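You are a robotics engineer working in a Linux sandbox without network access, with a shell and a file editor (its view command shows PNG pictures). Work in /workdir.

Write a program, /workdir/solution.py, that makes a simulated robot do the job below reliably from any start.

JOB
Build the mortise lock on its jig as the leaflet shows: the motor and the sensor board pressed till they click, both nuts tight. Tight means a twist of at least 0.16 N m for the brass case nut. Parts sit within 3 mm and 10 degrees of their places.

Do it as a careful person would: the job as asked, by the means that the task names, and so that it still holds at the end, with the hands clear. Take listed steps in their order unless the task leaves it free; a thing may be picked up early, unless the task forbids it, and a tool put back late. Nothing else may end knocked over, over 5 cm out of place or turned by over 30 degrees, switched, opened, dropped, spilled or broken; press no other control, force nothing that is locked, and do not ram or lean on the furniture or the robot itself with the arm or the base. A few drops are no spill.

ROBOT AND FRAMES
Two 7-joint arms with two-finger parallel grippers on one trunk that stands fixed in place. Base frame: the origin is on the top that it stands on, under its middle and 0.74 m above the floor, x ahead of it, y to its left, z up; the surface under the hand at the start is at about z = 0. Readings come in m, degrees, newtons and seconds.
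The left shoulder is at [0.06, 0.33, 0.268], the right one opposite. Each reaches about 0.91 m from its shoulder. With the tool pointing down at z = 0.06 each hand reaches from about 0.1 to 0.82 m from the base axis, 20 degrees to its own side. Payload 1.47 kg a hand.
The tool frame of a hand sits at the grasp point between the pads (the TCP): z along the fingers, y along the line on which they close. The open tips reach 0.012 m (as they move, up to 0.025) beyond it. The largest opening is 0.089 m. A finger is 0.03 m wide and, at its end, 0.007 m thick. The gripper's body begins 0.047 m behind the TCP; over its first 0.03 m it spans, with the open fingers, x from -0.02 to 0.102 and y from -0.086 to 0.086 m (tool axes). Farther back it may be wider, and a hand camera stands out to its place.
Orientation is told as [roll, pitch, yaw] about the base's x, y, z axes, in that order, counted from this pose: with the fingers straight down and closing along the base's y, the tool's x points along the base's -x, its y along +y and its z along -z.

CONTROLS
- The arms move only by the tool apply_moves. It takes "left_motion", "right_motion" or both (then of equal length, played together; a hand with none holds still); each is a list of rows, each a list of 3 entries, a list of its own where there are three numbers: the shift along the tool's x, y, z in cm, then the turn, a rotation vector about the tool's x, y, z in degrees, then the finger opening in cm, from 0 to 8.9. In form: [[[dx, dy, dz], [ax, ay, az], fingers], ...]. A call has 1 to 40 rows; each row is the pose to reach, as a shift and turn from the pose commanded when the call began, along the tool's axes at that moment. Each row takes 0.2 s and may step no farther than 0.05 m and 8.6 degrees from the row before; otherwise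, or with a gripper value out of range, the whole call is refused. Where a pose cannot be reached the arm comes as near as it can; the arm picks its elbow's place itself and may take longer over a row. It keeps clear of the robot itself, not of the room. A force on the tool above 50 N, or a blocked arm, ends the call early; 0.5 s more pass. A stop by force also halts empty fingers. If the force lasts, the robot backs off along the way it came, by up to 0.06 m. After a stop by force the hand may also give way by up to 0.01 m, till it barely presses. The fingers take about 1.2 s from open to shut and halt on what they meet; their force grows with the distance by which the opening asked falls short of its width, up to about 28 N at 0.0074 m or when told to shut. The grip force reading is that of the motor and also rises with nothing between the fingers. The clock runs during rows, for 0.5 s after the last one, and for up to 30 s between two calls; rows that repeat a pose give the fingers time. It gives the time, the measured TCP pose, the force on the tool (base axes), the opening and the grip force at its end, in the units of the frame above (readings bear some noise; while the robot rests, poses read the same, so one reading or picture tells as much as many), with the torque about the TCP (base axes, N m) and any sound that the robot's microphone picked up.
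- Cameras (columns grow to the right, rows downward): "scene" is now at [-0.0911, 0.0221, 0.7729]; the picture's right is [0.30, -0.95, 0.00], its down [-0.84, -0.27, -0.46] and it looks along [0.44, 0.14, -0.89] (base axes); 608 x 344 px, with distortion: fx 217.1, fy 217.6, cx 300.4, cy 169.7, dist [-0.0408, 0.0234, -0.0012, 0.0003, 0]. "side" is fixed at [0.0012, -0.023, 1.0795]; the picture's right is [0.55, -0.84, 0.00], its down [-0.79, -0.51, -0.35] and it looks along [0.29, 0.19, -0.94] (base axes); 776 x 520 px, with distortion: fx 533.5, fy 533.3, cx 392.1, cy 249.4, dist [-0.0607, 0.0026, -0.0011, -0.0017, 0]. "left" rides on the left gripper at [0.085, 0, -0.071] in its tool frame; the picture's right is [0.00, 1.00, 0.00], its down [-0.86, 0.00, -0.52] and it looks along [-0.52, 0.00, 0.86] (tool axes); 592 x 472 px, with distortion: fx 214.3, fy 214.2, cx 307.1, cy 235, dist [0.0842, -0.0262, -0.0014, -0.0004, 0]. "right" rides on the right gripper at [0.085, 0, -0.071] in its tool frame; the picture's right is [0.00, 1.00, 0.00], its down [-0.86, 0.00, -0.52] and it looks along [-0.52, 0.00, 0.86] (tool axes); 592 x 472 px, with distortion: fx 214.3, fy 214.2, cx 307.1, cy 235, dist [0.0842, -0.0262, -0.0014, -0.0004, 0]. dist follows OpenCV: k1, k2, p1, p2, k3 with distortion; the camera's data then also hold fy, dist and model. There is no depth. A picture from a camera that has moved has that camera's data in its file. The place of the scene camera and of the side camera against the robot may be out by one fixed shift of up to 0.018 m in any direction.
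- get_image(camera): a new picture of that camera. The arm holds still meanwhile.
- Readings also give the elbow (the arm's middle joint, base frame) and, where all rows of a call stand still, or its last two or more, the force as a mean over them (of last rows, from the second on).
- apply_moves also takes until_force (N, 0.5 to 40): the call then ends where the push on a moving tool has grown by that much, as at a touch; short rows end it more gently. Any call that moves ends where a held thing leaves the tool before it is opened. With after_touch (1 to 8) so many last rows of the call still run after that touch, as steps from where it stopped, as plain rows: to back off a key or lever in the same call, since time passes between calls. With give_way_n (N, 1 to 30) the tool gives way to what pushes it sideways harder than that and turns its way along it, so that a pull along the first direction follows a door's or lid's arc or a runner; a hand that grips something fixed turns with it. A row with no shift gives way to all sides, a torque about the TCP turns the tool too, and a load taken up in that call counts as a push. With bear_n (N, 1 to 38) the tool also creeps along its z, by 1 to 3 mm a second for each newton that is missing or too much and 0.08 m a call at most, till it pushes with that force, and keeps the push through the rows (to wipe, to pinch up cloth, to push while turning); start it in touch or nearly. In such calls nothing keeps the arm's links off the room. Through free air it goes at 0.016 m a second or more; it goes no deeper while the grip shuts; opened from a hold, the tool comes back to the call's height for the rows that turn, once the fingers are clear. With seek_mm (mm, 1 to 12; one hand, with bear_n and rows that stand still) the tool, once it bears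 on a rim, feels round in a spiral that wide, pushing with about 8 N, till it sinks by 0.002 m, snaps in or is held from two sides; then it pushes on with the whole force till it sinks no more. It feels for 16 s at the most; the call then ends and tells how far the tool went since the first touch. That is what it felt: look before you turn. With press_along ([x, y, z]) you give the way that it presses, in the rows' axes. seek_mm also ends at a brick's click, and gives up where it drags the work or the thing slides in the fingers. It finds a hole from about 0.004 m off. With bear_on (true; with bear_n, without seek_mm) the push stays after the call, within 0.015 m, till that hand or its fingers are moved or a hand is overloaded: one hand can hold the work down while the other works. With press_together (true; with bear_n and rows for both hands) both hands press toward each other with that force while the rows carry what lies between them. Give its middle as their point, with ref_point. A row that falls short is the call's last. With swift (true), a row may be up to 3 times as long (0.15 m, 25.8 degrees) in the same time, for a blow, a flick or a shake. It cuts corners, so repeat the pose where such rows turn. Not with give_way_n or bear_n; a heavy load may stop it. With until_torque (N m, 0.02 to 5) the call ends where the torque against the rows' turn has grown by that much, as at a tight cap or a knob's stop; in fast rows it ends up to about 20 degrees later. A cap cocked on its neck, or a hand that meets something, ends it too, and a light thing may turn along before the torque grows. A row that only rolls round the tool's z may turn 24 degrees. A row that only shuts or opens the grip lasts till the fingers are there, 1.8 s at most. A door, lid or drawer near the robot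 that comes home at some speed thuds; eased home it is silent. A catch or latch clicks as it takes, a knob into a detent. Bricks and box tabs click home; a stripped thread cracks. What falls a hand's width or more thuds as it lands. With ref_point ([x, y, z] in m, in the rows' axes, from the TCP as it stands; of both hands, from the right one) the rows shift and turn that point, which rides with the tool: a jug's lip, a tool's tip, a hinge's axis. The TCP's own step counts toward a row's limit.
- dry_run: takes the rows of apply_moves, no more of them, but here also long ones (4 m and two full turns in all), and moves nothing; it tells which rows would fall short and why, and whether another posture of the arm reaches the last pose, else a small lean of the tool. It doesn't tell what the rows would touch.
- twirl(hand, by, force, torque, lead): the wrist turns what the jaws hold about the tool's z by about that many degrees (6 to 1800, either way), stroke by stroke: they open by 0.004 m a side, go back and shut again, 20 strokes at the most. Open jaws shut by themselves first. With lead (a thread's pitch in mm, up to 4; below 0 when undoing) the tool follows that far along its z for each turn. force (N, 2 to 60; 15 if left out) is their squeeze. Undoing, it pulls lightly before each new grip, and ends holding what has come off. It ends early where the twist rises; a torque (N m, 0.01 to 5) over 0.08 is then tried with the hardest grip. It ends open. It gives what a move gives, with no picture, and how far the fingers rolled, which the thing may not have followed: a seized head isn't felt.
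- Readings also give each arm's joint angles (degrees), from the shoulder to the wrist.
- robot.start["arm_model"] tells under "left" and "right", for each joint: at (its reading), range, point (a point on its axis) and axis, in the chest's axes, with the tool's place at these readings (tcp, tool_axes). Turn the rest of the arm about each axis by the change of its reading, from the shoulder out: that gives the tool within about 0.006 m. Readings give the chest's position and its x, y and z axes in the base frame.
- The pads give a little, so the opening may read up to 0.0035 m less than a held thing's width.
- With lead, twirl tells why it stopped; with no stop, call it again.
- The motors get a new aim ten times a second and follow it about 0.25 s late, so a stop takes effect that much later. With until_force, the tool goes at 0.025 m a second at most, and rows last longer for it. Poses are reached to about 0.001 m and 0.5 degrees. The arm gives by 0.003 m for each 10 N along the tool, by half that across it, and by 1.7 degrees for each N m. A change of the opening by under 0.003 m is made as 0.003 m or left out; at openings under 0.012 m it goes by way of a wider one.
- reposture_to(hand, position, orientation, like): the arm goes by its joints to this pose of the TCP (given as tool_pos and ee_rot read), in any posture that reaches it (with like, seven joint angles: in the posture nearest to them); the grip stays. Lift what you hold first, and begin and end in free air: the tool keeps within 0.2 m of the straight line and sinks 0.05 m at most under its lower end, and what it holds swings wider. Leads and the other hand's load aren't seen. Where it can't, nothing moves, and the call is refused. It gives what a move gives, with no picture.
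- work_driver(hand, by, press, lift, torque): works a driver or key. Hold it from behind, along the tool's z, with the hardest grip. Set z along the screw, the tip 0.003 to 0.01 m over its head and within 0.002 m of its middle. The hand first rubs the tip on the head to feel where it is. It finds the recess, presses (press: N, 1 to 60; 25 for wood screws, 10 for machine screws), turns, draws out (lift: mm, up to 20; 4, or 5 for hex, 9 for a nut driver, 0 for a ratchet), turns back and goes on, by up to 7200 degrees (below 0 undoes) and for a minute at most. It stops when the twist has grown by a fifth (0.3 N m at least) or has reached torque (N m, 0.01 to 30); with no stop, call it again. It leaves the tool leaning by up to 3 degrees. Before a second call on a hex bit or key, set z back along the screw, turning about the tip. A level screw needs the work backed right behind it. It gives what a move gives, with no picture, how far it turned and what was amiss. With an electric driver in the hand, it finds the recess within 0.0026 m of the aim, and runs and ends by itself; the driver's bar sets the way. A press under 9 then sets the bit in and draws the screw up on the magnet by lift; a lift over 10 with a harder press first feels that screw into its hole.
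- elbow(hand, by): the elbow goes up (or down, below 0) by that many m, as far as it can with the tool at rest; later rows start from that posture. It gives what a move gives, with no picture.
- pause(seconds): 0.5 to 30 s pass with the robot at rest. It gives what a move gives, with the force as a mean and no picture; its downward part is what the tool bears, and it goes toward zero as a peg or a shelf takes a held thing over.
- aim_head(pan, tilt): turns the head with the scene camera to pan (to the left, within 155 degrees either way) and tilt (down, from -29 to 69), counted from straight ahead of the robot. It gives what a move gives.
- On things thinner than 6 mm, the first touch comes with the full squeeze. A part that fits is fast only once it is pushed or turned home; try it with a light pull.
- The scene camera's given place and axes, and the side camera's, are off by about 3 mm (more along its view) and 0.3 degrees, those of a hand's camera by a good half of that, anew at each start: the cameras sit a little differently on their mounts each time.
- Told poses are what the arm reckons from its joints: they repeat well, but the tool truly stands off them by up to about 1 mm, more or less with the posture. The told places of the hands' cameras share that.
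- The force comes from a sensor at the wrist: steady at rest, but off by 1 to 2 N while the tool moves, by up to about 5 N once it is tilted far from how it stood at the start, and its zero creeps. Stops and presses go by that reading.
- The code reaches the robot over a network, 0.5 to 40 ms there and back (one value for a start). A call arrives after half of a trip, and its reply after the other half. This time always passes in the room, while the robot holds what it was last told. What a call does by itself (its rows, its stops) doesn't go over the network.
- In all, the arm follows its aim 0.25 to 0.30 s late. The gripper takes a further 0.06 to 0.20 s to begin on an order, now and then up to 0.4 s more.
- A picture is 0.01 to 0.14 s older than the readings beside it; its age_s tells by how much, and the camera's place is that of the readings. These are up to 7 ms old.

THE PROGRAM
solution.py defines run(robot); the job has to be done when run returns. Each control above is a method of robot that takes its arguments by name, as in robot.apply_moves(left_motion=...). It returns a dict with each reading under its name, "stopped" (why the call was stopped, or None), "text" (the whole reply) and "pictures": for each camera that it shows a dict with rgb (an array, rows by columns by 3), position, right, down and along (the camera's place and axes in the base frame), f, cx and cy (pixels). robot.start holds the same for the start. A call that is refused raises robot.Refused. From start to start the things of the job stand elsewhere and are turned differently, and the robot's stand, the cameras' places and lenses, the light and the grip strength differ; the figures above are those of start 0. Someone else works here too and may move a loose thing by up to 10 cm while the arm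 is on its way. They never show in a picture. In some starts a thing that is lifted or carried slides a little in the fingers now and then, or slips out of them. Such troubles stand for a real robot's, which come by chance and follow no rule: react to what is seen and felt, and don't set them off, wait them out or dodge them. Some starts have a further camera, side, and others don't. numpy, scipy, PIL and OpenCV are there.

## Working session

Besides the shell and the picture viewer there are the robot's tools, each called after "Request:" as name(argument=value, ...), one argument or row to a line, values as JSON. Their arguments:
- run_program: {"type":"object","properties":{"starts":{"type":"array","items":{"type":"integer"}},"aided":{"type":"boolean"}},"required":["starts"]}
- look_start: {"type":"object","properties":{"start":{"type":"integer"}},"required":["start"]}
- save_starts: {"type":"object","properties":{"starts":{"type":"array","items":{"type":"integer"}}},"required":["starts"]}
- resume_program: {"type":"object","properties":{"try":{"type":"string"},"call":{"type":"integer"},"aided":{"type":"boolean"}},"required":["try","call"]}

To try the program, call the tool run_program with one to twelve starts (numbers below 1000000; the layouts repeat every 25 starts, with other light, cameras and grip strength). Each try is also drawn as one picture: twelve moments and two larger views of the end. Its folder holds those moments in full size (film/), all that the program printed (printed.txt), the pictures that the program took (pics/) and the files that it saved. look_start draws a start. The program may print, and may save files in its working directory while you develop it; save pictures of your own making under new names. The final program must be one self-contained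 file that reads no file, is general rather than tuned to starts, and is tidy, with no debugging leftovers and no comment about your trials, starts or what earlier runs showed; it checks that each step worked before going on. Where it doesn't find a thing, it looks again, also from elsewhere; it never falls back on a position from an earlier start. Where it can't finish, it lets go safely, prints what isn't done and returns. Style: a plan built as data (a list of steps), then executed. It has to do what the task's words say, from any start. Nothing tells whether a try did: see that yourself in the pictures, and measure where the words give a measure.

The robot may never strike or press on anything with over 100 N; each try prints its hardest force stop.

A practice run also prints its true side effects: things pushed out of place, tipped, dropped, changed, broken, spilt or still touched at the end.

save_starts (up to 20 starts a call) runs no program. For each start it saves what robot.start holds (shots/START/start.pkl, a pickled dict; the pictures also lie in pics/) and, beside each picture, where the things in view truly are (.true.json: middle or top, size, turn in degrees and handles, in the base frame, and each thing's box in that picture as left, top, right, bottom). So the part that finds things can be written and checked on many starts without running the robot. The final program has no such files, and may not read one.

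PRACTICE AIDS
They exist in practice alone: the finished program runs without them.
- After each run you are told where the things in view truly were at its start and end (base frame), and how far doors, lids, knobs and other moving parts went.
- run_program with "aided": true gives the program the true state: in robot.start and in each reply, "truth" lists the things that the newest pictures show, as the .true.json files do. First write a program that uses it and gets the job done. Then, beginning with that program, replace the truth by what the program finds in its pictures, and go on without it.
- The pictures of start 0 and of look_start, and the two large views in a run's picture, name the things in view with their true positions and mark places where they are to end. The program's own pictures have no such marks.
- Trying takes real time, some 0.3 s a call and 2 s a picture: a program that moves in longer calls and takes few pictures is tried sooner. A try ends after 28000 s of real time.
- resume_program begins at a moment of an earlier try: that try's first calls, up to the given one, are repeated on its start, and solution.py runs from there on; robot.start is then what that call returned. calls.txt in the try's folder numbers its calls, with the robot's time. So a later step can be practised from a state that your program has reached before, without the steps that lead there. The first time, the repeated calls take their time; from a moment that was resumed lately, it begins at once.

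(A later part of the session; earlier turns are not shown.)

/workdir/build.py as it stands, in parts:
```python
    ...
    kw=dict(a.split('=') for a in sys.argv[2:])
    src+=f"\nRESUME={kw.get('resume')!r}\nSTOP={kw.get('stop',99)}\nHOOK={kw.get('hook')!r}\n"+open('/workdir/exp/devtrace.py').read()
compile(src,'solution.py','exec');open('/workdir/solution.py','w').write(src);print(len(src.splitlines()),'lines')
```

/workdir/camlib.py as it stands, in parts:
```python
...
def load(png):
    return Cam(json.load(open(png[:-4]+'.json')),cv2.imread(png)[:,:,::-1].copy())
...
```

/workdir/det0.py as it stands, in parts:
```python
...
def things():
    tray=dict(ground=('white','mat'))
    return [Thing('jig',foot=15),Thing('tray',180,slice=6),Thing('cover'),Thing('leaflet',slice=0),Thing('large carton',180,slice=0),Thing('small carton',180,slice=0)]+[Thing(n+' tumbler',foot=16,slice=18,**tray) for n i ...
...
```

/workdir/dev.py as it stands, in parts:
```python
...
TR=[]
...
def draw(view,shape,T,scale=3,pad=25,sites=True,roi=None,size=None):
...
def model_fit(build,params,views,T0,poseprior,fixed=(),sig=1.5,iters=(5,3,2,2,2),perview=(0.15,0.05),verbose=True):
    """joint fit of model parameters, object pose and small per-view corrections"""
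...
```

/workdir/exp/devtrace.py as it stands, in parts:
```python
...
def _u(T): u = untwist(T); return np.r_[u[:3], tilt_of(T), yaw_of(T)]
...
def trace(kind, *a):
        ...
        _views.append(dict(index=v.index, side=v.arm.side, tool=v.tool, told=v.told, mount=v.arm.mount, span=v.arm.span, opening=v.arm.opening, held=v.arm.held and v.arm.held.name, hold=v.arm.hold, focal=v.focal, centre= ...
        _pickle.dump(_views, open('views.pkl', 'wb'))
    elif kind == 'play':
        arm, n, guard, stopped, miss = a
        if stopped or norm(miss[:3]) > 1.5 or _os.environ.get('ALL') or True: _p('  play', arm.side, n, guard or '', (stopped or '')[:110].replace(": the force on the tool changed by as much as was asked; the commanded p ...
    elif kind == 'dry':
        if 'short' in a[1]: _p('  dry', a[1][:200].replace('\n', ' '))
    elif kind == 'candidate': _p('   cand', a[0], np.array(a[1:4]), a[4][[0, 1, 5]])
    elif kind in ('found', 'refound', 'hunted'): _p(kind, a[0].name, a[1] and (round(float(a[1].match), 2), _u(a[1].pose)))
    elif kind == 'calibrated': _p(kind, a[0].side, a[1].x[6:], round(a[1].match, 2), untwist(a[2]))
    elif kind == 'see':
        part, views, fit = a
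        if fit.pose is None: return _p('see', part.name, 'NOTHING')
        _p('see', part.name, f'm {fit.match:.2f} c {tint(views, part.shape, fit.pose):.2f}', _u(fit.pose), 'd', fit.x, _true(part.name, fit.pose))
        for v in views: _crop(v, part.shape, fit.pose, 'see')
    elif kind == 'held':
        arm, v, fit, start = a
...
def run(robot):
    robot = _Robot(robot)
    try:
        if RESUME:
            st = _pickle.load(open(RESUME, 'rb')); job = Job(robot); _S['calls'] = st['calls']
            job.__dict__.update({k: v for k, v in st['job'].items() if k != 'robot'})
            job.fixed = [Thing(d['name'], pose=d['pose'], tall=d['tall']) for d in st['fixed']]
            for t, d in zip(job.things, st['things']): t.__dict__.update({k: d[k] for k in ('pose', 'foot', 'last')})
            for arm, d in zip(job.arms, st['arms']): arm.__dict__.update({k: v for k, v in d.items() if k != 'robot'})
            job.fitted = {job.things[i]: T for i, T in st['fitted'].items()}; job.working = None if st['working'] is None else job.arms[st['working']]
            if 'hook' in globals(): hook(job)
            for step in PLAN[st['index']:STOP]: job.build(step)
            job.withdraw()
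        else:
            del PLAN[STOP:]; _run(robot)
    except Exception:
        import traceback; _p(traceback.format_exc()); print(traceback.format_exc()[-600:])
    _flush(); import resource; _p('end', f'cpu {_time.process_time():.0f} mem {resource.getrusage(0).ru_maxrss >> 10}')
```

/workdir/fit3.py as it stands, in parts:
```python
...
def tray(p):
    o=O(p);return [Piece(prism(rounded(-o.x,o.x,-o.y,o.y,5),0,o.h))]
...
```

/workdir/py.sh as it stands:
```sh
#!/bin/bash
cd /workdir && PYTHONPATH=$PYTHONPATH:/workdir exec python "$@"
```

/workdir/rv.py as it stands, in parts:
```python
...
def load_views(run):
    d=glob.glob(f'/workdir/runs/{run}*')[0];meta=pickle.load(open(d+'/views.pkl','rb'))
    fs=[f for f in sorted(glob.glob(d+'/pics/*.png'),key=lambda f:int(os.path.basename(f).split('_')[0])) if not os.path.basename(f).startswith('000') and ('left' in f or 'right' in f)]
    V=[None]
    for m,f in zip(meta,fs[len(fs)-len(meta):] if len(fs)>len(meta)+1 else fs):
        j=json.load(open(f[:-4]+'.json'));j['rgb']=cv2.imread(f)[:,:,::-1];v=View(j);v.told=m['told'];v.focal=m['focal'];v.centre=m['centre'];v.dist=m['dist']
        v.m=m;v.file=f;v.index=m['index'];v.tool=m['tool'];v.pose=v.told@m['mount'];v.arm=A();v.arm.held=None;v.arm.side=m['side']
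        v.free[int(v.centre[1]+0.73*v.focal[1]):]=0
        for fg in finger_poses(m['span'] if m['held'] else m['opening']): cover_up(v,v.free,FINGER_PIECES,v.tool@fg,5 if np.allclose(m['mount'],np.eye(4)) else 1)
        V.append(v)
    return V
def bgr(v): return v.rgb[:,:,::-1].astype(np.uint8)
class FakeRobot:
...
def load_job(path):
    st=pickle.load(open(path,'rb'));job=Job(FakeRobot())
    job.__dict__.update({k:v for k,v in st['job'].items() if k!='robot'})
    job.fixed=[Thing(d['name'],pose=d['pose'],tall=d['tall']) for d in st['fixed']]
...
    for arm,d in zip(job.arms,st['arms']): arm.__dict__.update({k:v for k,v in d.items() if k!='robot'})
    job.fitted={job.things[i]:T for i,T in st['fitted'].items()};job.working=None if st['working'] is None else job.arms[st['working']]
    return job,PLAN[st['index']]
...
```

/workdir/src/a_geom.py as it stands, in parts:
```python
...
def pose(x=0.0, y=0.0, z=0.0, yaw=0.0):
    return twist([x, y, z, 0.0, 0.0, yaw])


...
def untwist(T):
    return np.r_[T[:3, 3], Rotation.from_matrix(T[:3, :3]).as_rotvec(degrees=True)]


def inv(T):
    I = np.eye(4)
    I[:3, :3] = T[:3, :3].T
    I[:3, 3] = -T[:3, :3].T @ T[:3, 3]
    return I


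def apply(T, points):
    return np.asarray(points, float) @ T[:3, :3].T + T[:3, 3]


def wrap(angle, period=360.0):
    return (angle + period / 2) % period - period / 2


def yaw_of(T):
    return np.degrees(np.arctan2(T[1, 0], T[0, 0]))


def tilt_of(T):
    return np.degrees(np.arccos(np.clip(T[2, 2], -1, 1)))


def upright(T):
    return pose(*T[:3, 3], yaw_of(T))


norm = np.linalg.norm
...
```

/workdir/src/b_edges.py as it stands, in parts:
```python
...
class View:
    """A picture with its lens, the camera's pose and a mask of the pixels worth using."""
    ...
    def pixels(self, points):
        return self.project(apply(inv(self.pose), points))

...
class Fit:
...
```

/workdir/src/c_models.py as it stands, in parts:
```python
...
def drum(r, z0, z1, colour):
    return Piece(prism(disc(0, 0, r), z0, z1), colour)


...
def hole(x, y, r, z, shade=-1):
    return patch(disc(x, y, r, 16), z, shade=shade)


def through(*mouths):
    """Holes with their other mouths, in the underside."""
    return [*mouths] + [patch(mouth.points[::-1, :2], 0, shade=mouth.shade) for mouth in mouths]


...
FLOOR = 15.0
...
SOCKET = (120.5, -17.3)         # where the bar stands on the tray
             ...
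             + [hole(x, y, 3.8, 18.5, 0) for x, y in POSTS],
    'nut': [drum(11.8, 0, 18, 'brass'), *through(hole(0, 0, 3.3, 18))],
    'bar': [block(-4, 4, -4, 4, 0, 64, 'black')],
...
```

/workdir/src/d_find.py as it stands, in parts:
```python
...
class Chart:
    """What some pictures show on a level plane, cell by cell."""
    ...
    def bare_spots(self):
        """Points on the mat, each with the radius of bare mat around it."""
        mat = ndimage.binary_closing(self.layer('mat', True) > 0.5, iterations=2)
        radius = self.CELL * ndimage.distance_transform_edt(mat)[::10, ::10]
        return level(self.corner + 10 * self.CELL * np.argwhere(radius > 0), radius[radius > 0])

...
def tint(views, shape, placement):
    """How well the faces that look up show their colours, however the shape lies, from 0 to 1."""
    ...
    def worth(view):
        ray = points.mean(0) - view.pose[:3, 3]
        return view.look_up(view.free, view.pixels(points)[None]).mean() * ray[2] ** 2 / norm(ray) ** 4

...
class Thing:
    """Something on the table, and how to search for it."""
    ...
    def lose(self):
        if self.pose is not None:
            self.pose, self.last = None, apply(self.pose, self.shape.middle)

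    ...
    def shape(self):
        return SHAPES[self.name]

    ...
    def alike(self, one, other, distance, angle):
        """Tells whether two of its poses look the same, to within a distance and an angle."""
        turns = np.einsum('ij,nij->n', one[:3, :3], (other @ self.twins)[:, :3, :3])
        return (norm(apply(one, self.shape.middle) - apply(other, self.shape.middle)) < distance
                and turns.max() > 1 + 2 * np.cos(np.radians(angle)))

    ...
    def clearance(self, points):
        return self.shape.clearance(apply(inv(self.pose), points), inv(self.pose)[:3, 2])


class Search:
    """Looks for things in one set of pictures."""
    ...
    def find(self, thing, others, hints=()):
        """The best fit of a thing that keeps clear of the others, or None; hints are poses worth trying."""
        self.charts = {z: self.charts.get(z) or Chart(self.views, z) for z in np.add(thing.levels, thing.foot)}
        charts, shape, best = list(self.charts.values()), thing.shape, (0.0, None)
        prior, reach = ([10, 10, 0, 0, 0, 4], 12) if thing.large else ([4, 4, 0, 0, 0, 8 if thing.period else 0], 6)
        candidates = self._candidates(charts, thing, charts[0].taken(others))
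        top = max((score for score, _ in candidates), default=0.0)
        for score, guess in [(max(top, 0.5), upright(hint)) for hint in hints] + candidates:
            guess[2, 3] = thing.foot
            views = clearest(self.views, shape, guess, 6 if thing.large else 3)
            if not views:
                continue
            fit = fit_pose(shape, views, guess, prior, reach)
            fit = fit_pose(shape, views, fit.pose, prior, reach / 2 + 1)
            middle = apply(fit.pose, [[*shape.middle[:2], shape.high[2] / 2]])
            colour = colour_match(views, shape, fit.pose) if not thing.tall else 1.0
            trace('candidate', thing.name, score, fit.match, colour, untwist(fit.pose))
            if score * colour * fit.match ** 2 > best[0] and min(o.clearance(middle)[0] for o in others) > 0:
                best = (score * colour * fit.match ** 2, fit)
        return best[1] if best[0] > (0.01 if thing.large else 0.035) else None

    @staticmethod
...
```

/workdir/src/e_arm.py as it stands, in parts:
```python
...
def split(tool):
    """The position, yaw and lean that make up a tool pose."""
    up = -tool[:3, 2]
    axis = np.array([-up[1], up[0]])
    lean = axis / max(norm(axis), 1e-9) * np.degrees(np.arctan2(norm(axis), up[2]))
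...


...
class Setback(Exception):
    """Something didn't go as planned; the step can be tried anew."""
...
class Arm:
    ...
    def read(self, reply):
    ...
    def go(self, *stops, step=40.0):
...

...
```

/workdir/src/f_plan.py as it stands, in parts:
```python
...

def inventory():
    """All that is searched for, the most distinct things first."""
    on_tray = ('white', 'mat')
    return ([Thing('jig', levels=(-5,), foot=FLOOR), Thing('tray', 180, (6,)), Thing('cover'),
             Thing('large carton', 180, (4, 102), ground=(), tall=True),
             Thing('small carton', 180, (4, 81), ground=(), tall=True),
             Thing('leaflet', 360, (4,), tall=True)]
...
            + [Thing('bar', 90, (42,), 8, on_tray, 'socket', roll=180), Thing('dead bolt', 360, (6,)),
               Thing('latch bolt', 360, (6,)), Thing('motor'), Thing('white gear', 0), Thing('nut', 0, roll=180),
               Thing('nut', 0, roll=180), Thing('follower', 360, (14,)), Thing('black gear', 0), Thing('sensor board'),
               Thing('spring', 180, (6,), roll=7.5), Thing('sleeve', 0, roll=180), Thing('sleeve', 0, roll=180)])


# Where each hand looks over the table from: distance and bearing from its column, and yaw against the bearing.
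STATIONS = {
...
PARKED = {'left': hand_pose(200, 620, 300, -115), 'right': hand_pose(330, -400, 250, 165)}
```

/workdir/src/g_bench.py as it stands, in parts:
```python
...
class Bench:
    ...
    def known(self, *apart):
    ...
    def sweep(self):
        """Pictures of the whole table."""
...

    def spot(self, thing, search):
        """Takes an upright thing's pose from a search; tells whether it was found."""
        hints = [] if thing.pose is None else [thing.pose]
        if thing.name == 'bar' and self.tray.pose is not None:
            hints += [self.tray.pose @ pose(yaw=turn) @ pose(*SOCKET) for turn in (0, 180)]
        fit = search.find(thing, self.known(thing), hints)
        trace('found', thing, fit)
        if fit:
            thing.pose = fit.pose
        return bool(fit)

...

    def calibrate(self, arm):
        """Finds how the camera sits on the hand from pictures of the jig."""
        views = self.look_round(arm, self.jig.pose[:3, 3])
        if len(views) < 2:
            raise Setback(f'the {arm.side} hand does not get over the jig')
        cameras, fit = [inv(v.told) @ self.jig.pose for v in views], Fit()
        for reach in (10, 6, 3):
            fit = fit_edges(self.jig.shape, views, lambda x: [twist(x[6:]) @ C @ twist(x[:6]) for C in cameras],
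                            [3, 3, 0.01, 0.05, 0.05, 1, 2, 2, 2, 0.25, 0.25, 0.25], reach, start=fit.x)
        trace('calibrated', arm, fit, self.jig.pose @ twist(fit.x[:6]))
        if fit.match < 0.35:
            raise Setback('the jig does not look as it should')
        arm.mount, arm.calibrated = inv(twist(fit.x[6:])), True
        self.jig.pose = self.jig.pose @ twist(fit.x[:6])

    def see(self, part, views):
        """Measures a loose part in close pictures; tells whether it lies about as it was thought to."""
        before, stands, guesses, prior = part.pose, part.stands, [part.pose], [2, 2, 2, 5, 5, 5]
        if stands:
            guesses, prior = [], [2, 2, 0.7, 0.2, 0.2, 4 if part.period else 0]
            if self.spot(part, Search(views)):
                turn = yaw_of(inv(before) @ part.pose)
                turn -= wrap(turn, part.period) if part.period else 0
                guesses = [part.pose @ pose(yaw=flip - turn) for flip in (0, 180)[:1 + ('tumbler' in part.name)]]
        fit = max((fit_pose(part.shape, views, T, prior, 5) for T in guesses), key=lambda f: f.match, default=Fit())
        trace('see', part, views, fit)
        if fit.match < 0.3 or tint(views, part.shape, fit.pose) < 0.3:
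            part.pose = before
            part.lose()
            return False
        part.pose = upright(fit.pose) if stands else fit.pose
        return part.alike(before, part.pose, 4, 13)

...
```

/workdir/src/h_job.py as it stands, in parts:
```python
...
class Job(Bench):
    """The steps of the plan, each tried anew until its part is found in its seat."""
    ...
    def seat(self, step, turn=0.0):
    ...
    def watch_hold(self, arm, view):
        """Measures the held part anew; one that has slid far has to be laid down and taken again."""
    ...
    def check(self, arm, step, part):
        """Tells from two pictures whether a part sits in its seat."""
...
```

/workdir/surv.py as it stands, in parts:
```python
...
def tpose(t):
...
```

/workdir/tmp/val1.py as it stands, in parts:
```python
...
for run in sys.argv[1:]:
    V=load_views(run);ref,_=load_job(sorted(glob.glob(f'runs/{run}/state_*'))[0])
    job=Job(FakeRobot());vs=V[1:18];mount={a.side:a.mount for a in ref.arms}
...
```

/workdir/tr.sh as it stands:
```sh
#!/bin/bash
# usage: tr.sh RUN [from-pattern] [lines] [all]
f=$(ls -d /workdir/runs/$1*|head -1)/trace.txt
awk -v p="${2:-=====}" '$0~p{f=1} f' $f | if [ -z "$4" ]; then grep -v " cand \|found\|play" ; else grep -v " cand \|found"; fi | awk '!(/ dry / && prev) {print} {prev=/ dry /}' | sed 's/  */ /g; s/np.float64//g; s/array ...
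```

```bash
cd /workdir && cat > tmp/val2.py <<'E'
# replay see / held / check on stored runs
from rv import *
import sys,re,collections
res=collections.defaultdict(list)
for run in sys.argv[1:]:
    V=load_views(run);states=sorted(glob.glob(f'runs/{run}/state_*'))
    pics=[pickle.load(open(s,'rb'))['pics'] for s in states]+[len(V)-1]
    for s,a,b in zip(states,pics,pics[1:]):
        job,step=load_job(s);vs=V[a+1:b+1]
        part=next(t for t in job.things if t.name==step.part and t not in job.fitted)
        if part.pose is None or len(vs)<2: continue
        part.pose=upright(part.pose)
        if abs(part.pose[2,3]-part.foot)>3: part.foot=0
        TR.clear();ok=job.see(part,vs[:2]);fit=TR[-1][3]
        if fit.pose is not None: res['see '+part.name].append((fit.match,tint(vs[:2],part.shape,fit.pose)))
        else: print(run,part.name,'not seen')
        if len(vs)==7:
            v=vs[4];arm=[x for x in job.arms if x.side==v.arm.side][0];arm.held,arm.hold=part,v.m['hold'];TR.clear()
            try: job.watch_hold(arm,v)
            except Setback: print('FALSE SLIDE',run,part.name)
            f,g=TR[-1][2:];res['held '+part.name].append((f.match,g.match/(1.25*f.match+0.03)))
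            arm.held=None
            for x in vs[3:5]: x.arm.held=None
            nxt=load_job(states[states.index(s)+1])[0] if s!=states[-1] else job
            job.jig.pose=nxt.jig.pose
            for p,T in job.fitted.items(): p.pose=job.jig.pose@T
            job.draw_back=lambda *a:None;job.glance=lambda *a:vs[5:7];TR.clear()
            if not job.check(arm,step,part): print('FALSE CHECK',run,part.name)
            f,u=TR[-1][4:];d=norm(apply(f.pose,part.shape.middle)-apply(job.seat(step),part.shape.middle))
            res['check '+part.name].append((f.match,d,tilt_of(inv(job.seat(step))@f.pose)))
pickle.dump(dict(res),open(f'tmp/val2_{sys.argv[1]}.pkl','wb'))
E
(./py.sh tmp/val2.py 018_start3 018_start4 018_start6 & ./py.sh tmp/val2.py 018_start7 018_start8 016_start0 016_start2; wait) 2>&1 | tail; cat > tmp/show2.py <<'E'
import pickle,glob,numpy as np,collections
R=collections.defaultdict(list)
for f in glob.glob('tmp/val2_*.pkl'):
    for k,v in pickle.load(open(f,'rb')).items(): R[k]+=v
names=list(dict.fromkeys(k.split(' ',1)[1] for k in R))
for n in names:
    print(f'{n:15}',' | '.join(kind+' '+' '.join(f'{c.min():.2f}-{c.max():.2f}' for c in np.array(R[kind+' '+n]).T) for kind in('see','held','check') if R[kind+' '+n]))
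E
python tmp/show2.py
```

```text
FALSE SLIDE 018_start3 nut
FALSE SLIDE 018_start3 nut
018_start4 nut not seen
018_start6 latch bolt not seen
FALSE SLIDE 018_start6 nut
spring          see 0.68-0.87 0.52-0.90 | held 0.72-0.93 0.79-0.90 | check 0.65-0.83 0.36-1.78 0.17-1.08
latch bolt      see 0.61-0.80 0.76-0.97 | held 0.58-0.76 0.78-0.84 | check 0.68-0.83 0.44-1.65 0.35-1.77
dead bolt       see 0.62-0.79 0.88-0.98 | held 0.53-0.78 0.78-0.94 | check 0.69-0.84 0.50-1.15 0.27-1.89
follower        see 0.53-0.77 0.62-0.89 | held 0.59-0.72 0.78-0.84 | check 0.58-0.70 0.57-1.37 0.26-2.45
brass tumbler   see 0.60-0.73 0.84-0.94 | held 0.52-0.70 0.78-0.82 | check 0.58-0.74 0.57-1.76 0.39-4.16
blue tumbler    see 0.69-0.79 0.87-0.89 | held 0.60-0.72 0.76-0.79 | check 0.63-0.76 0.43-1.18 0.92-2.50
copper tumbler  see 0.64-0.76 0.81-0.89 | held 0.54-0.75 0.78-0.91 | check 0.59-0.74 0.45-1.04 0.95-3.35
sensor board    see 0.52-0.65 0.79-0.97 | held 0.55-0.81 0.80-0.95 | check 0.58-0.70 1.49-2.29 2.51-4.70
motor           see 0.56-0.68 0.81-0.96 | held 0.60-0.71 0.81-0.90 | check 0.57-0.73 1.07-2.32 0.40-1.84
black gear      see 0.50-0.66 0.94-1.00 | held 0.33-0.53 0.91-0.99 | check 0.48-0.59 0.33-2.07 0.68-2.67
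white gear      see 0.63-0.71 0.91-0.93 | held 0.44-0.67 0.79-0.92 | check 0.62-0.69 0.29-0.59 0.31-1.76
sleeve          see 0.72-0.88 0.62-0.72 | held 0.55-0.81 0.80-0.94 | check 0.65-0.85 0.23-1.04 0.30-4.20
cover           see 0.60-0.78 0.92-0.97 | held 0.51-0.75 0.76-0.80 | check 0.58-0.73 0.22-1.44 0.17-0.57
nut             see 0.64-0.80 0.54-0.96 | held 0.54-0.70 0.90-1.18 | check 0.66-0.82 0.28-1.37 1.98-4.38
bar             see 0.65-0.79 0.63-0.71 | held 0.67-0.88 0.77-0.94 | check 0.67-0.79 1.05-2.12 0.08-0.90
```

```bash
cd /workdir && grep "found nut" runs/018_start3/trace.txt | head -5 | cut -c1-150; W=150 ./tr.sh 018_start6 "===== 1 latch" 7; W=150 ./tr.sh 018_start4 "===== 14 nut" 40 | grep "=====\|see\|way"; cat > tmp/v3.py <<'E'
from rv import *
run='018_start3'
V=load_views(run);states=sorted(glob.glob(f'runs/{run}/state_*'))
pics=[pickle.load(open(s,'rb'))['pics'] for s in states]+[len(V)-1]
ims=[]
for s,a,b in zip(states,pics,pics[1:]):
    job,step=load_job(s);vs=V[a+1:b+1]
    if step.part=='nut' and len(vs)==7:
        part=next(t for t in job.things if t.name==step.part and t not in job.fitted)
        v=vs[4];arm=[x for x in job.arms if x.side==v.arm.side][0];arm.held,arm.hold=part,v.m['hold'];TR.clear()
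        try: job.watch_hold(arm,v)
        except Setback: pass
        f,g=TR[-1][2:];print(f.match,f.x,g.match,g.x)
        ims+=[cv2.resize(draw(v,part.shape,v.tool@q.pose,size=300,pad=15),(300,300)) for q in (f,g)]
ref,_=load_job(states[0]);mount={a.side:a.mount for a in ref.arms};vs=V[1:18]
for v in vs: v.pose=v.told@mount[v.arm.side]
nut=[t for t in ref.things if t.name=='nut'];print([untwist(t.pose)[:2] for t in nut]);TR.clear()
for t in nut: t.pose=None
for t in nut: ref.spot(t,Search(vs));print([(np.round(o[2:5],2),o[5][:2].round()) for o in TR if o[0]=='candidate']);TR.clear()
cv2.imwrite('tmp/a.jpg',np.hstack(ims))
E
./py.sh tmp/v3.py
```

```text
[90 92s] found nut (0.63, array([ 167.8 , -224.38,   -0.  ,    0.  ,   -0.  ]))
[90 92s] found nut (0.5, array([425.34, 188.31,   0.  ,   0.  ,   0.  ]))
[679 710s] found nut (0.5, array([ 205.05, -132.85,    0.  ,    0.  ,    0.  ]))
[691 724s] found nut (0.57, array([ 205.14, -132.17,    0.  ,    0.  ,   -0.  ]))
[730 913s] found nut (0.59, array([424.96, 188.72,   0.  ,   0.  ,   0.  ]))
[128 141s] ===== 1 latch bolt 0 cpu 15
[131 145s] way right cost 4.30 open 34.0 [464.76 120.79 30.92 -29.85 0. ] [335.24 239.37 45.92 -0.08 0.19]
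[140 154s] ===== 1 latch bolt 1 cpu 16
[149 164s] way right cost 4.46 open 34.0 [486.03 185.92 30.92 -34.07 0. ] [335.24 239.37 45.92 -0.08 0.19]
[157 168s] see latch bolt m 0.73 c 0.82 [ 474.3 193.65 0.25 0.12 -124.11] d [-0. -0.06 0.25 0.12 0.01 -0.01] err [ 0.28 -0.34 -0.45 -0.11 0. ]
[160 173s] gripped 23.9 of 24 [-0.2 0.9 0. ] 27.7
[161 173s] held m 0.71 n 381 [ 0.18 -0.16 -0. 0. -0.01 0.18] err [ 0.02 -0.37 -0.42 0.72 0. ]
[692 710s] ===== 14 nut 0 cpu 44
[693 710s] way left cost 1.76 open 33.6 [121.14 -63.44 37.43 90. 0. ] [339.49 206.29 75.12 30.23 0.26]
[702 718s] see nut m 0.67 c 0.99 [121.45 -63.99 0.79 0.01 0. ] d [ 0.01 -0.48 0.79 0.01 0. 0. ] err [ 0.45 0.01 0.79 114. 0. ]
[731 890s] ===== 15 nut 0 cpu 46
[732 890s] way left cost 1.79 open 33.6 [369.79 634.18 37.43 90. 0. ] [266.94 141.13 75.46 15.13 0.3 ]
[740 897s] ===== 15 nut 1 cpu 46
[811 961s] way left cost 1.90 open 33.6 [447.66 44.97 37.43 90. 0. ] [266.94 141.13 75.46 15.13 0.3 ]
[819 968s] see nut m 0.75 c 0.99 [447.19 44.96 0.26 0.17 0. ] d [-0.01 -0.01 0.26 0.17 0.03 -0. ] err [ 0.2 0.93 0.26 -21. 0. ]
[848 1142s] ===== 16 bar 0 cpu 49
[849 1142s] way left cost 1.81 open 18.0 [ 433.66 579.66 80.77 -174.85 0. ] [303.79 206.09 87.85 90.15 0.24]
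[858 1150s] see bar m 0.77 c 0.76 [433.39 580.34 7. 0.15 91.46] d [ 0.12 0.1 -1. -0.06 -0.14 -0.03] err [ 0.37 0.26 -1. -178.54 0. ]
0.5686688374982017 [ 0.09  0.06  0.11  0.01 -0.92  0.  ] 0.7512273643823961 [-4.33  0.15  4.19  0.02 -5.56 -0.  ]
0.5606446655087868 [ 0.18  0.    0.15 -0.01 -0.65  0.  ] 0.7390508065691485 [-4.27 -0.13  4.18  0.03 -5.46 -0.  ]
[array([ 167.8 , -224.38]), array([425.34, 188.31])]
[(array([0.68, 0.69, 0.95]), array([ 168., -224.])), (array([0.64, 0.54, 0.65]), array([425., 188.]))]
[(array([0.64, 0.54, 0.65]), array([425., 188.]))]
```

View /workdir/tmp/a.jpg

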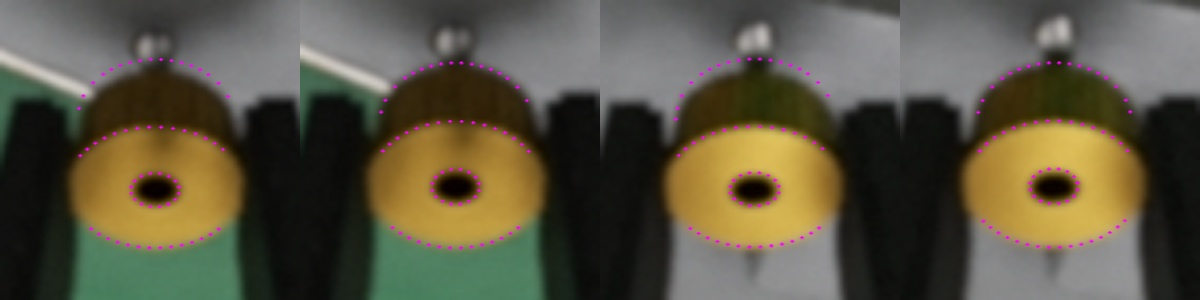

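```bash
cd /workdir && cat > tmp/v4.py <<'E'
from rv import *
V=load_views('014_start1');P=np.array([123,78,10.])
c=[]
for v in V[1:]:
    if v.m['step']!='nut': continue
    uv=v.pixels(P[None])[0];d=norm(v.pose[:3,3]-P)
    if 20<uv[0]<570 and 20<uv[1]<400 and v.free[int(uv[1]),int(uv[0])]: c.append((d,v.index,uv))
c.sort(key=lambda o:o[0]);print([(round(o[0]),o[1]) for o in c][:10],len(V))
ims=[]
for d,i,uv in c[:5]:
    x,y=uv.astype(int);r=int(30*214/d);ims.append(cv2.resize(bgr(V[i])[max(y-r,0):y+r,max(x-r,0):x+r],(240,240),interpolation=cv2.INTER_CUBIC))
V=load_views('018_start7');row=[]
for v in V[1:]:
    if v.m['step']=='nut' and len(row)<5:
        t=[t for t in v.m['truth'] if 'nut' in t['name']];P=min((1000*np.array(q['centre']) for q in t),key=lambda p:norm(p-v.tool[:3,3]))
        uv=v.pixels(P[None])[0];d=norm(v.pose[:3,3]-P);x,y=uv.astype(int);r=int(25*214/d);row.append(cv2.resize(bgr(v)[max(y-r,0):y+r,max(x-r,0):x+r],(240,240),interpolation=cv2.INTER_CUBIC))
print(t[0])
ims+=[ims[0]*0]*(5-len(ims))
cv2.imwrite('tmp/a.jpg',np.vstack([np.hstack(ims),np.hstack(row)]))
E
./py.sh tmp/v4.py
```

```text
[(128, 59), (128, 55), (129, 71), (129, 63), (129, 67), (150, 50), (152, 60), (153, 64), (153, 72), (153, 68)] 73
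{'name': 'brass case nut', 'centre': [0.385, -0.08, 0.009], 'size': [0.024, 0.024, 0.018], 'yaw': -72.0, 'tilt': 0, 'foot_top_z': [0.0, 0.018]}
```

View /workdir/tmp/a.jpg

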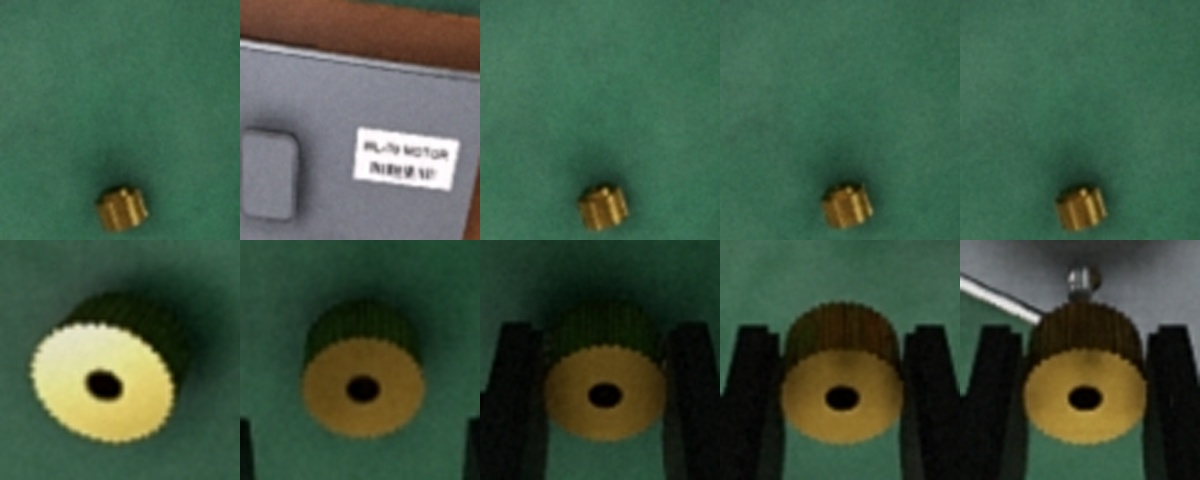

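```bash
cd /workdir && cat > tmp/v5.py <<'E'
from rv import *
V=load_views('014_start1')
tr=[t for v in V[50:] for t in v.m['truth'] if 'nut' in t['name'] and t['tilt']>30];print(tr[-1] if tr else None)
P=1000*np.array(tr[-1]['centre']) if tr else np.array([123,78,10.])
c=[]
for v in V[50:]:
    uv=v.pixels(P[None])[0];d=norm(v.pose[:3,3]-P)
    if 20<uv[0]<570 and 20<uv[1]<400 and v.free[int(uv[1]),int(uv[0])] and v.index!=55: c.append((d,v.index,uv))
c.sort(key=lambda o:o[0]);print([(round(o[0]),o[1]) for o in c][:14])
ims=[]
for d,i,uv in [c[k] for k in (0,1,4,5,-1)]:
    x,y=uv.astype(int);r=int(22*214/d);ims.append(cv2.resize(bgr(V[i])[max(y-r,0):y+r,max(x-r,0):x+r],(240,240),interpolation=cv2.INTER_CUBIC))
cv2.imwrite('tmp/a.jpg',np.hstack(ims))
for run in ('018_start3','018_start7','018_start8','018_start6'):
    W=load_views(run)
    for v in W[1:]:
        if v.m['held']=='nut' and v.tool[2,3]>60:
            b=lambda P:[drum(P['r'],P['h'],P['top'],'brass'),drum(P['c'],0,P['h'],'brass'),hole(0,0,P['hole'],P['top'])]
            Q,T,D=model_fit(b,dict(r=11.8,h=3.5,c=7,hole=3.3,top=18),[v],v.tool@v.m['hold'],[.5,.3,.2,.1,.3,0],fixed=('c','top'),verbose=False)
            print({k:round(float(x),2) for k,x in Q.items()})
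E
./py.sh tmp/v5.py
```

```text
{'name': 'brass case nut', 'centre': [0.123, 0.078, 0.012], 'size': [0.024, 0.024, 0.018], 'yaw': -99.0, 'tilt': 90, 'foot_top_z': [-0.004, 0.028]}
[(126, 59), (127, 71), (127, 63), (127, 67), (148, 50), (151, 60), (151, 64), (151, 72), (152, 68), (153, 56), (153, 52), (173, 51), (291, 58), (291, 62)]
{'r': 11.9, 'h': 3.82, 'c': 7.0, 'hole': 2.82, 'top': 18.0}
{'r': 11.98, 'h': 4.0, 'c': 7.0, 'hole': 2.79, 'top': 18.0}
{'r': 11.98, 'h': 3.89, 'c': 7.0, 'hole': 2.79, 'top': 18.0}
{'r': 11.94, 'h': 3.95, 'c': 7.0, 'hole': 2.78, 'top': 18.0}
{'r': 11.73, 'h': 3.18, 'c': 7.0, 'hole': 3.14, 'top': 18.0}
{'r': 11.78, 'h': 3.35, 'c': 7.0, 'hole': 3.13, 'top': 18.0}
{'r': 11.86, 'h': 3.14, 'c': 7.0, 'hole': 3.14, 'top': 18.0}
{'r': 11.83, 'h': 3.23, 'c': 7.0, 'hole': 3.11, 'top': 18.0}
{'r': 11.79, 'h': 3.32, 'c': 7.0, 'hole': 3.08, 'top': 18.0}
{'r': 11.87, 'h': 3.33, 'c': 7.0, 'hole': 3.07, 'top': 18.0}
{'r': 11.9, 'h': 3.46, 'c': 7.0, 'hole': 2.98, 'top': 18.0}
{'r': 11.9, 'h': 3.73, 'c': 7.0, 'hole': 2.96, 'top': 18.0}
{'r': 11.91, 'h': 3.28, 'c': 7.0, 'hole': 3.1, 'top': 18.0}
{'r': 11.93, 'h': 3.33, 'c': 7.0, 'hole': 3.09, 'top': 18.0}
{'r': 11.82, 'h': 3.13, 'c': 7.0, 'hole': 3.25, 'top': 18.0}
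{'r': 11.82, 'h': 3.24, 'c': 7.0, 'hole': 3.23, 'top': 18.0}
```

View /workdir/tmp/a.jpg

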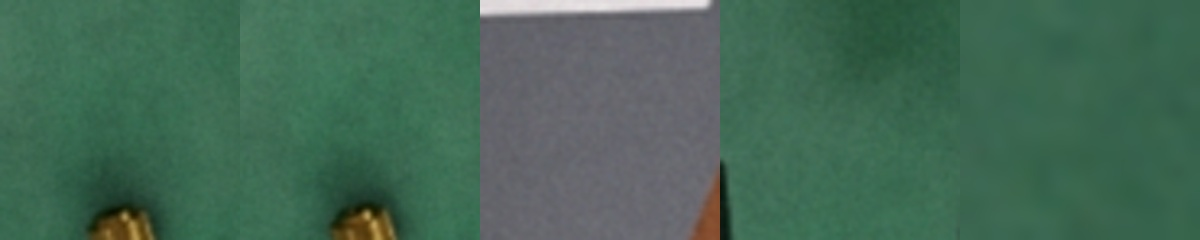

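```bash
cd /workdir && cat > tmp/v5.py <<'E'
from rv import *
fs=sorted(glob.glob('runs/014_start1/pics/*.png'),key=lambda f:int(os.path.basename(f).split('_')[0]))[-24:]
P=np.array([123,78,12.]);c=[]
for f in fs:
    j=json.load(open(f[:-4]+'.json'));j['rgb']=cv2.imread(f)[:,:,::-1];v=View(j);v.file=f
    uv=v.pixels(P[None])[0];d=norm(v.pose[:3,3]-P)
    if 20<uv[0]<570 and 20<uv[1]<400: c.append((d,f[-16:],uv,v))
print([(round(o[0]),o[1]) for o in c]);c.sort(key=lambda o:o[0])
ims=[]
for d,i,uv,v in c[:10]:
    x,y=uv.astype(int);r=int(26*214/d);ims.append(cv2.resize(bgr(v)[max(y-r,0):y+r,max(x-r,0):x+r],(240,240),interpolation=cv2.INTER_CUBIC))
ims+=[ims[0]*0]*(10-len(ims))
cv2.imwrite('tmp/a.jpg',np.vstack([np.hstack(ims[:5]),np.hstack(ims[5:])]))
E
./py.sh tmp/v5.py
```

```text
[(268, 'ics/692_left.png'), (148, 'ics/699_left.png'), (173, 'ics/702_left.png'), (154, 'ics/706_left.png'), (326, 'ics/716_left.png'), (377, 'ics/720_left.png'), (126, 'ics/727_left.png'), (153, 'ics/730_left.png'), (581, 'ics/734_left.png'), (290, 'ics/738_left.png'), (126, 'ics/744_left.png'), (151, 'ics/747_left.png'), (581, 'ics/750_left.png'), (291, 'ics/754_left.png'), (126, 'ics/760_left.png'), (151, 'ics/763_left.png'), (580, 'ics/766_left.png'), (291, 'ics/770_left.png'), (126, 'ics/776_left.png'), (151, 'ics/779_left.png'), (580, 'ics/783_left.png'), (291, 'ics/787_left.png'), (126, 'ics/793_left.png'), (151, 'ics/796_left.png')]
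```

View /workdir/tmp/a.jpg

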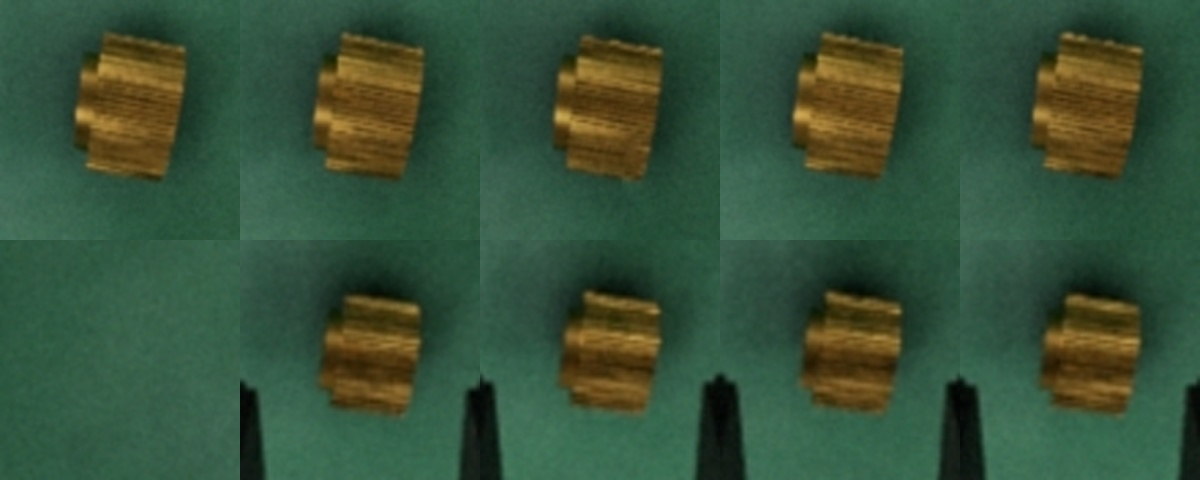

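```bash
cd /workdir && python - <<'E'
def sub(path, a, b, count=1):
    s=open(path).read()
    assert a in s, (path, a)
    open(path,'w').write(s.replace(a,b,count))
sub('src/c_models.py',"[drum(11.8, 0, 18, 'brass'), *through(hole(0, 0, 3.3, 18))]","[drum(11.9, 3.5, 18, 'brass'), drum(7.8, 0, 3.5, 'brass'), *through(hole(0, 0, 3, 18))]")
s=open('src/f_plan.py').read()
i=s.index('def inventory'); j=s.index('# Where each hand looks')
s=s[:i]+'''def inventory():
    """All that is searched for."""
    on_tray = ('white', 'mat')
    return ([Thing('jig', levels=(-5,), foot=FLOOR), Thing('tray', 180, (6,)), Thing('cover'),
             Thing('large carton', 180, (4, 102), ground=(), tall=True),
             Thing('small carton', 180, (4, 81), ground=(), tall=True),
             Thing('leaflet', 360, (4,), tall=True)]
            + [Thing(f'{metal} tumbler', 360, (2,), 16, on_tray, 'pedestal') for metal in ('brass', 'blue', 'copper')]
            + [Thing('bar', 90, (42,), 8, on_tray, 'socket', roll=180), Thing('spring', 180, (6,), roll=7.5),
               Thing('latch bolt', 360, (6,)), Thing('dead bolt', 360, (6,)), Thing('follower', 360, (14,)),
               Thing('sensor board'), Thing('motor'), Thing('black gear', 0), Thing('white gear', 0),
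               Thing('sleeve', 0, roll=180), Thing('sleeve', 0, roll=180), Thing('nut', 0), Thing('nut', 0)])


'''+s[j:]
open('src/f_plan.py','w').write(s)

s=open('src/d_find.py').read()
s=s.replace("charts, shape, best = list(self.charts.values()), thing.shape, (0.0, None)","charts, shape, best = list(self.charts.values()), thing.shape, Fit()")
s=s.replace('''            if score * colour * fit.match ** 2 > best[0] and min(o.clearance(middle)[0] for o in others) > 0:
                best = (score * colour * fit.match ** 2, fit)
        return best[1] if best[0] > (0.01 if thing.large else 0.035) else None
''','''            fit.worth = score * colour * fit.match ** 2
            if fit.worth > best.worth and min(other.clearance(middle)[0] for other in others) > 0:
                best = fit
        return best if best.worth > (0.01 if thing.large else 0.035) else Fit()
''').replace("keeps clear of the others, or None; hints","keeps clear of the others; hints")
open('src/d_find.py','w').write(s)
s=open('src/g_bench.py').read()
i=s.index('    def spot(self'); j=s.index('    def calibrate')
s=s[:i]+'''    def find(self, thing, search):
        hints = [] if thing.pose is None else [thing.pose]
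        if thing.name == 'bar' and self.tray.pose is not None:
            hints += [self.tray.pose @ pose(yaw=turn) @ pose(*SOCKET) for turn in (0, 180)]
        return search.find(thing, self.known(thing), hints)

    def find_all(self, things, search):
        """Finds upright things; where several fit at one place, the best fit takes it and the rest search again."""
        fits = {thing: self.find(thing, search) for thing in things}
        while fits:
            thing = max(fits, key=lambda thing: fits[thing].worth)
            fit = fits.pop(thing)
            trace('found', thing, fit)
            if fit.worth:
                thing.pose = fit.pose
                for other, rival in fits.items():
                    if rival.worth and thing.clearance(apply(rival.pose, [other.shape.middle]))[0] < 8:
                        fits[other] = self.find(other, search)

    def survey(self):
        """Looks over the whole table, calibrates both cameras on the jig and finds everything."""
        if self.working is None:
            for arm in self.arms[::-1]:
                arm.go(pose(z=20) @ arm.aim)
            self.arms[1].go(PARKED['left'])
        views = self.sweep()
        search = Search(views)
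        for thing in self.things:
            if thing.large:
                self.find_all([thing], search)
        if self.jig.pose is None:
            raise Setback('the jig is not to be seen')
        for arm in sorted(self.arms, key=lambda arm: arm is not self.working):
            self.calibrate(arm)
        for view in views:
            view.pose = view.told @ view.arm.mount
        search = Search(views)
        for thing in self.things[1:]:
            if thing.large:
                self.find_all([thing], search)
        self.find_all([thing for thing in self.things if not thing.large], search)
        self.fixed += [Thing(thing.stand, pose=pose(z=-thing.foot) @ thing.pose) for thing in self.known() if thing.stand]
        self.bare = Chart(views, 0).bare_spots()

'''+s[j:]
s=s.replace('''            if self.spot(part, Search(views)):
                turn = yaw_of(inv(before) @ part.pose)
                turn -= wrap(turn, part.period) if part.period else 0
                guesses = [part.pose @ pose(yaw=flip - turn)''','''            found = self.find(part, Search(views))
            if found.worth:
                turn = yaw_of(inv(before) @ found.pose)
                turn -= wrap(turn, part.period) if part.period else 0
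                guesses = [found.pose @ pose(yaw=flip - turn)''').replace('''            part.pose = before
            part.lose()''','''            part.lose()''')
open('src/g_bench.py','w').write(s)
sub('exp/devtrace.py',"a[1] and (round(float(a[1].match), 2), _u(a[1].pose))","a[1].worth and (round(float(a[1].worth), 3), round(float(a[1].match), 2), _u(a[1].pose))")
sub('rv.py',"""    for m,f in zip(meta,fs[len(fs)-len(meta):] if len(fs)>len(meta)+1 else fs):
""","""    pos=[1000*np.array(json.load(open(f[:-4]+'.json'))['position']) for f in fs];k=0;pairs=[]
    for m in meta:
        while k<len(fs) and norm(pos[k]-m['told'][:3,3])>0.2: k+=1
        if k<len(fs): pairs.append((m,fs[k]));k+=1
    for m,f in pairs:
""")
sub('rv.py',"for t,d in zip(job.things,st['things']): t.__dict__.update({k:d[k] for k in ('pose','foot','last')})","""order=[]
    for d in st['things']:
        t=next(t for t in job.things if t.name==d['name'] and t not in order);order.append(t);t.__dict__.update({k:d[k] for k in ('pose','foot','last')})""")
sub('rv.py',"job.fitted={job.things[i]:T","job.fitted={order[i]:T")
sub('exp/devtrace.py',"for t, d in zip(job.things, st['things']): t.__dict__.update({k: d[k] for k in ('pose', 'foot', 'last')})","""order = []
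            for d in st['things']:
                t = next(t for t in job.things if t.name == d['name'] and t not in order); order.append(t); t.__dict__.update({k: d[k] for k in ('pose', 'foot', 'last')})""")
sub('exp/devtrace.py',"job.fitted = {job.things[i]: T","job.fitted = {order[i]: T")
E
cat > tmp/val1.py <<'E'
from rv import *
import sys,time,surv
for run in sys.argv[1:]:
    V=load_views(run);ref,_=load_job(sorted(glob.glob(f'runs/{run}/state_*'))[0])
    job=Job(FakeRobot());vs=V[1:18];mount={a.side:a.mount for a in ref.arms}
    for v in vs: v.arm.mount=mount[v.arm.side]
    job.working=job.arms[0];job.sweep=lambda:vs
    def cal(arm): job.jig.pose=ref.jig.pose
    job.calibrate=cal;TR.clear();t0=time.time();job.survey()
    truth={}
    for v in V[1:24]:
        for t in v.m['truth']:
            if t['name'] in surv.NAME: truth[t['name'],tuple(t['centre'])]=surv.tpose(t)
    out=[];worth={o[1]:o[2].worth for o in TR if o[0]=='found'}
    for t in job.things:
        rs=[T for n,T in truth.values() if n==t.name] or [r.pose for r in ref.things if r.name==t.name and r.pose is not None]
        ok=t.pose is not None and any(t.alike(t.pose,T,4+5*t.large,12) for T in rs)
        if not ok or worth[t]<(0.03 if t.large else 0.09): out.append(f"{t.name}{'' if ok else ' WRONG' if rs else ' (no ref)'} {worth[t]:.3f} {'' if ok or t.pose is None else untwist(t.pose)[[0,1,5]]}")
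    print(run,f'{time.time()-t0:.0f}s',out)
E
(./py.sh tmp/val1.py 018_start3 018_start4 018_start6 018_start7 018_start8 & ./py.sh tmp/val1.py 016_start0 016_start2 016_start5 007_start1; wait) 2>&1 | tail -20
```

```text
016_start0 12s []
016_start2 12s ['bar WRONG 0.109 [433.03 578.57 104.78]']
016_start5 10s []
Traceback (most recent call last):
  File "/workdir/tmp/val1.py", line 4, in <module>
    V=load_views(run);ref,_=load_job(sorted(glob.glob(f'runs/{run}/state_*'))[0])
                            ~~~~~~~~^^^^^^^^^^^^^^^^^^^^^^^^^^^^^^^^^^^^^^^^^^^^^
  File "/workdir/rv.py", line 25, in load_job
    job.fixed=[Thing(d['name'],pose=d['pose'],tall=d['tall']) for d in st['fixed']]
                                                                       ~~^^^^^^^^^
KeyError: 'fixed'
018_start3 13s ['bar WRONG 0.131 [440.34 604.09  94.74]']
018_start4 12s ['brass tumbler WRONG 0.143 [415.48 351.31  90.97]']
018_start6 11s []
018_start7 11s []
018_start8 11s []
```

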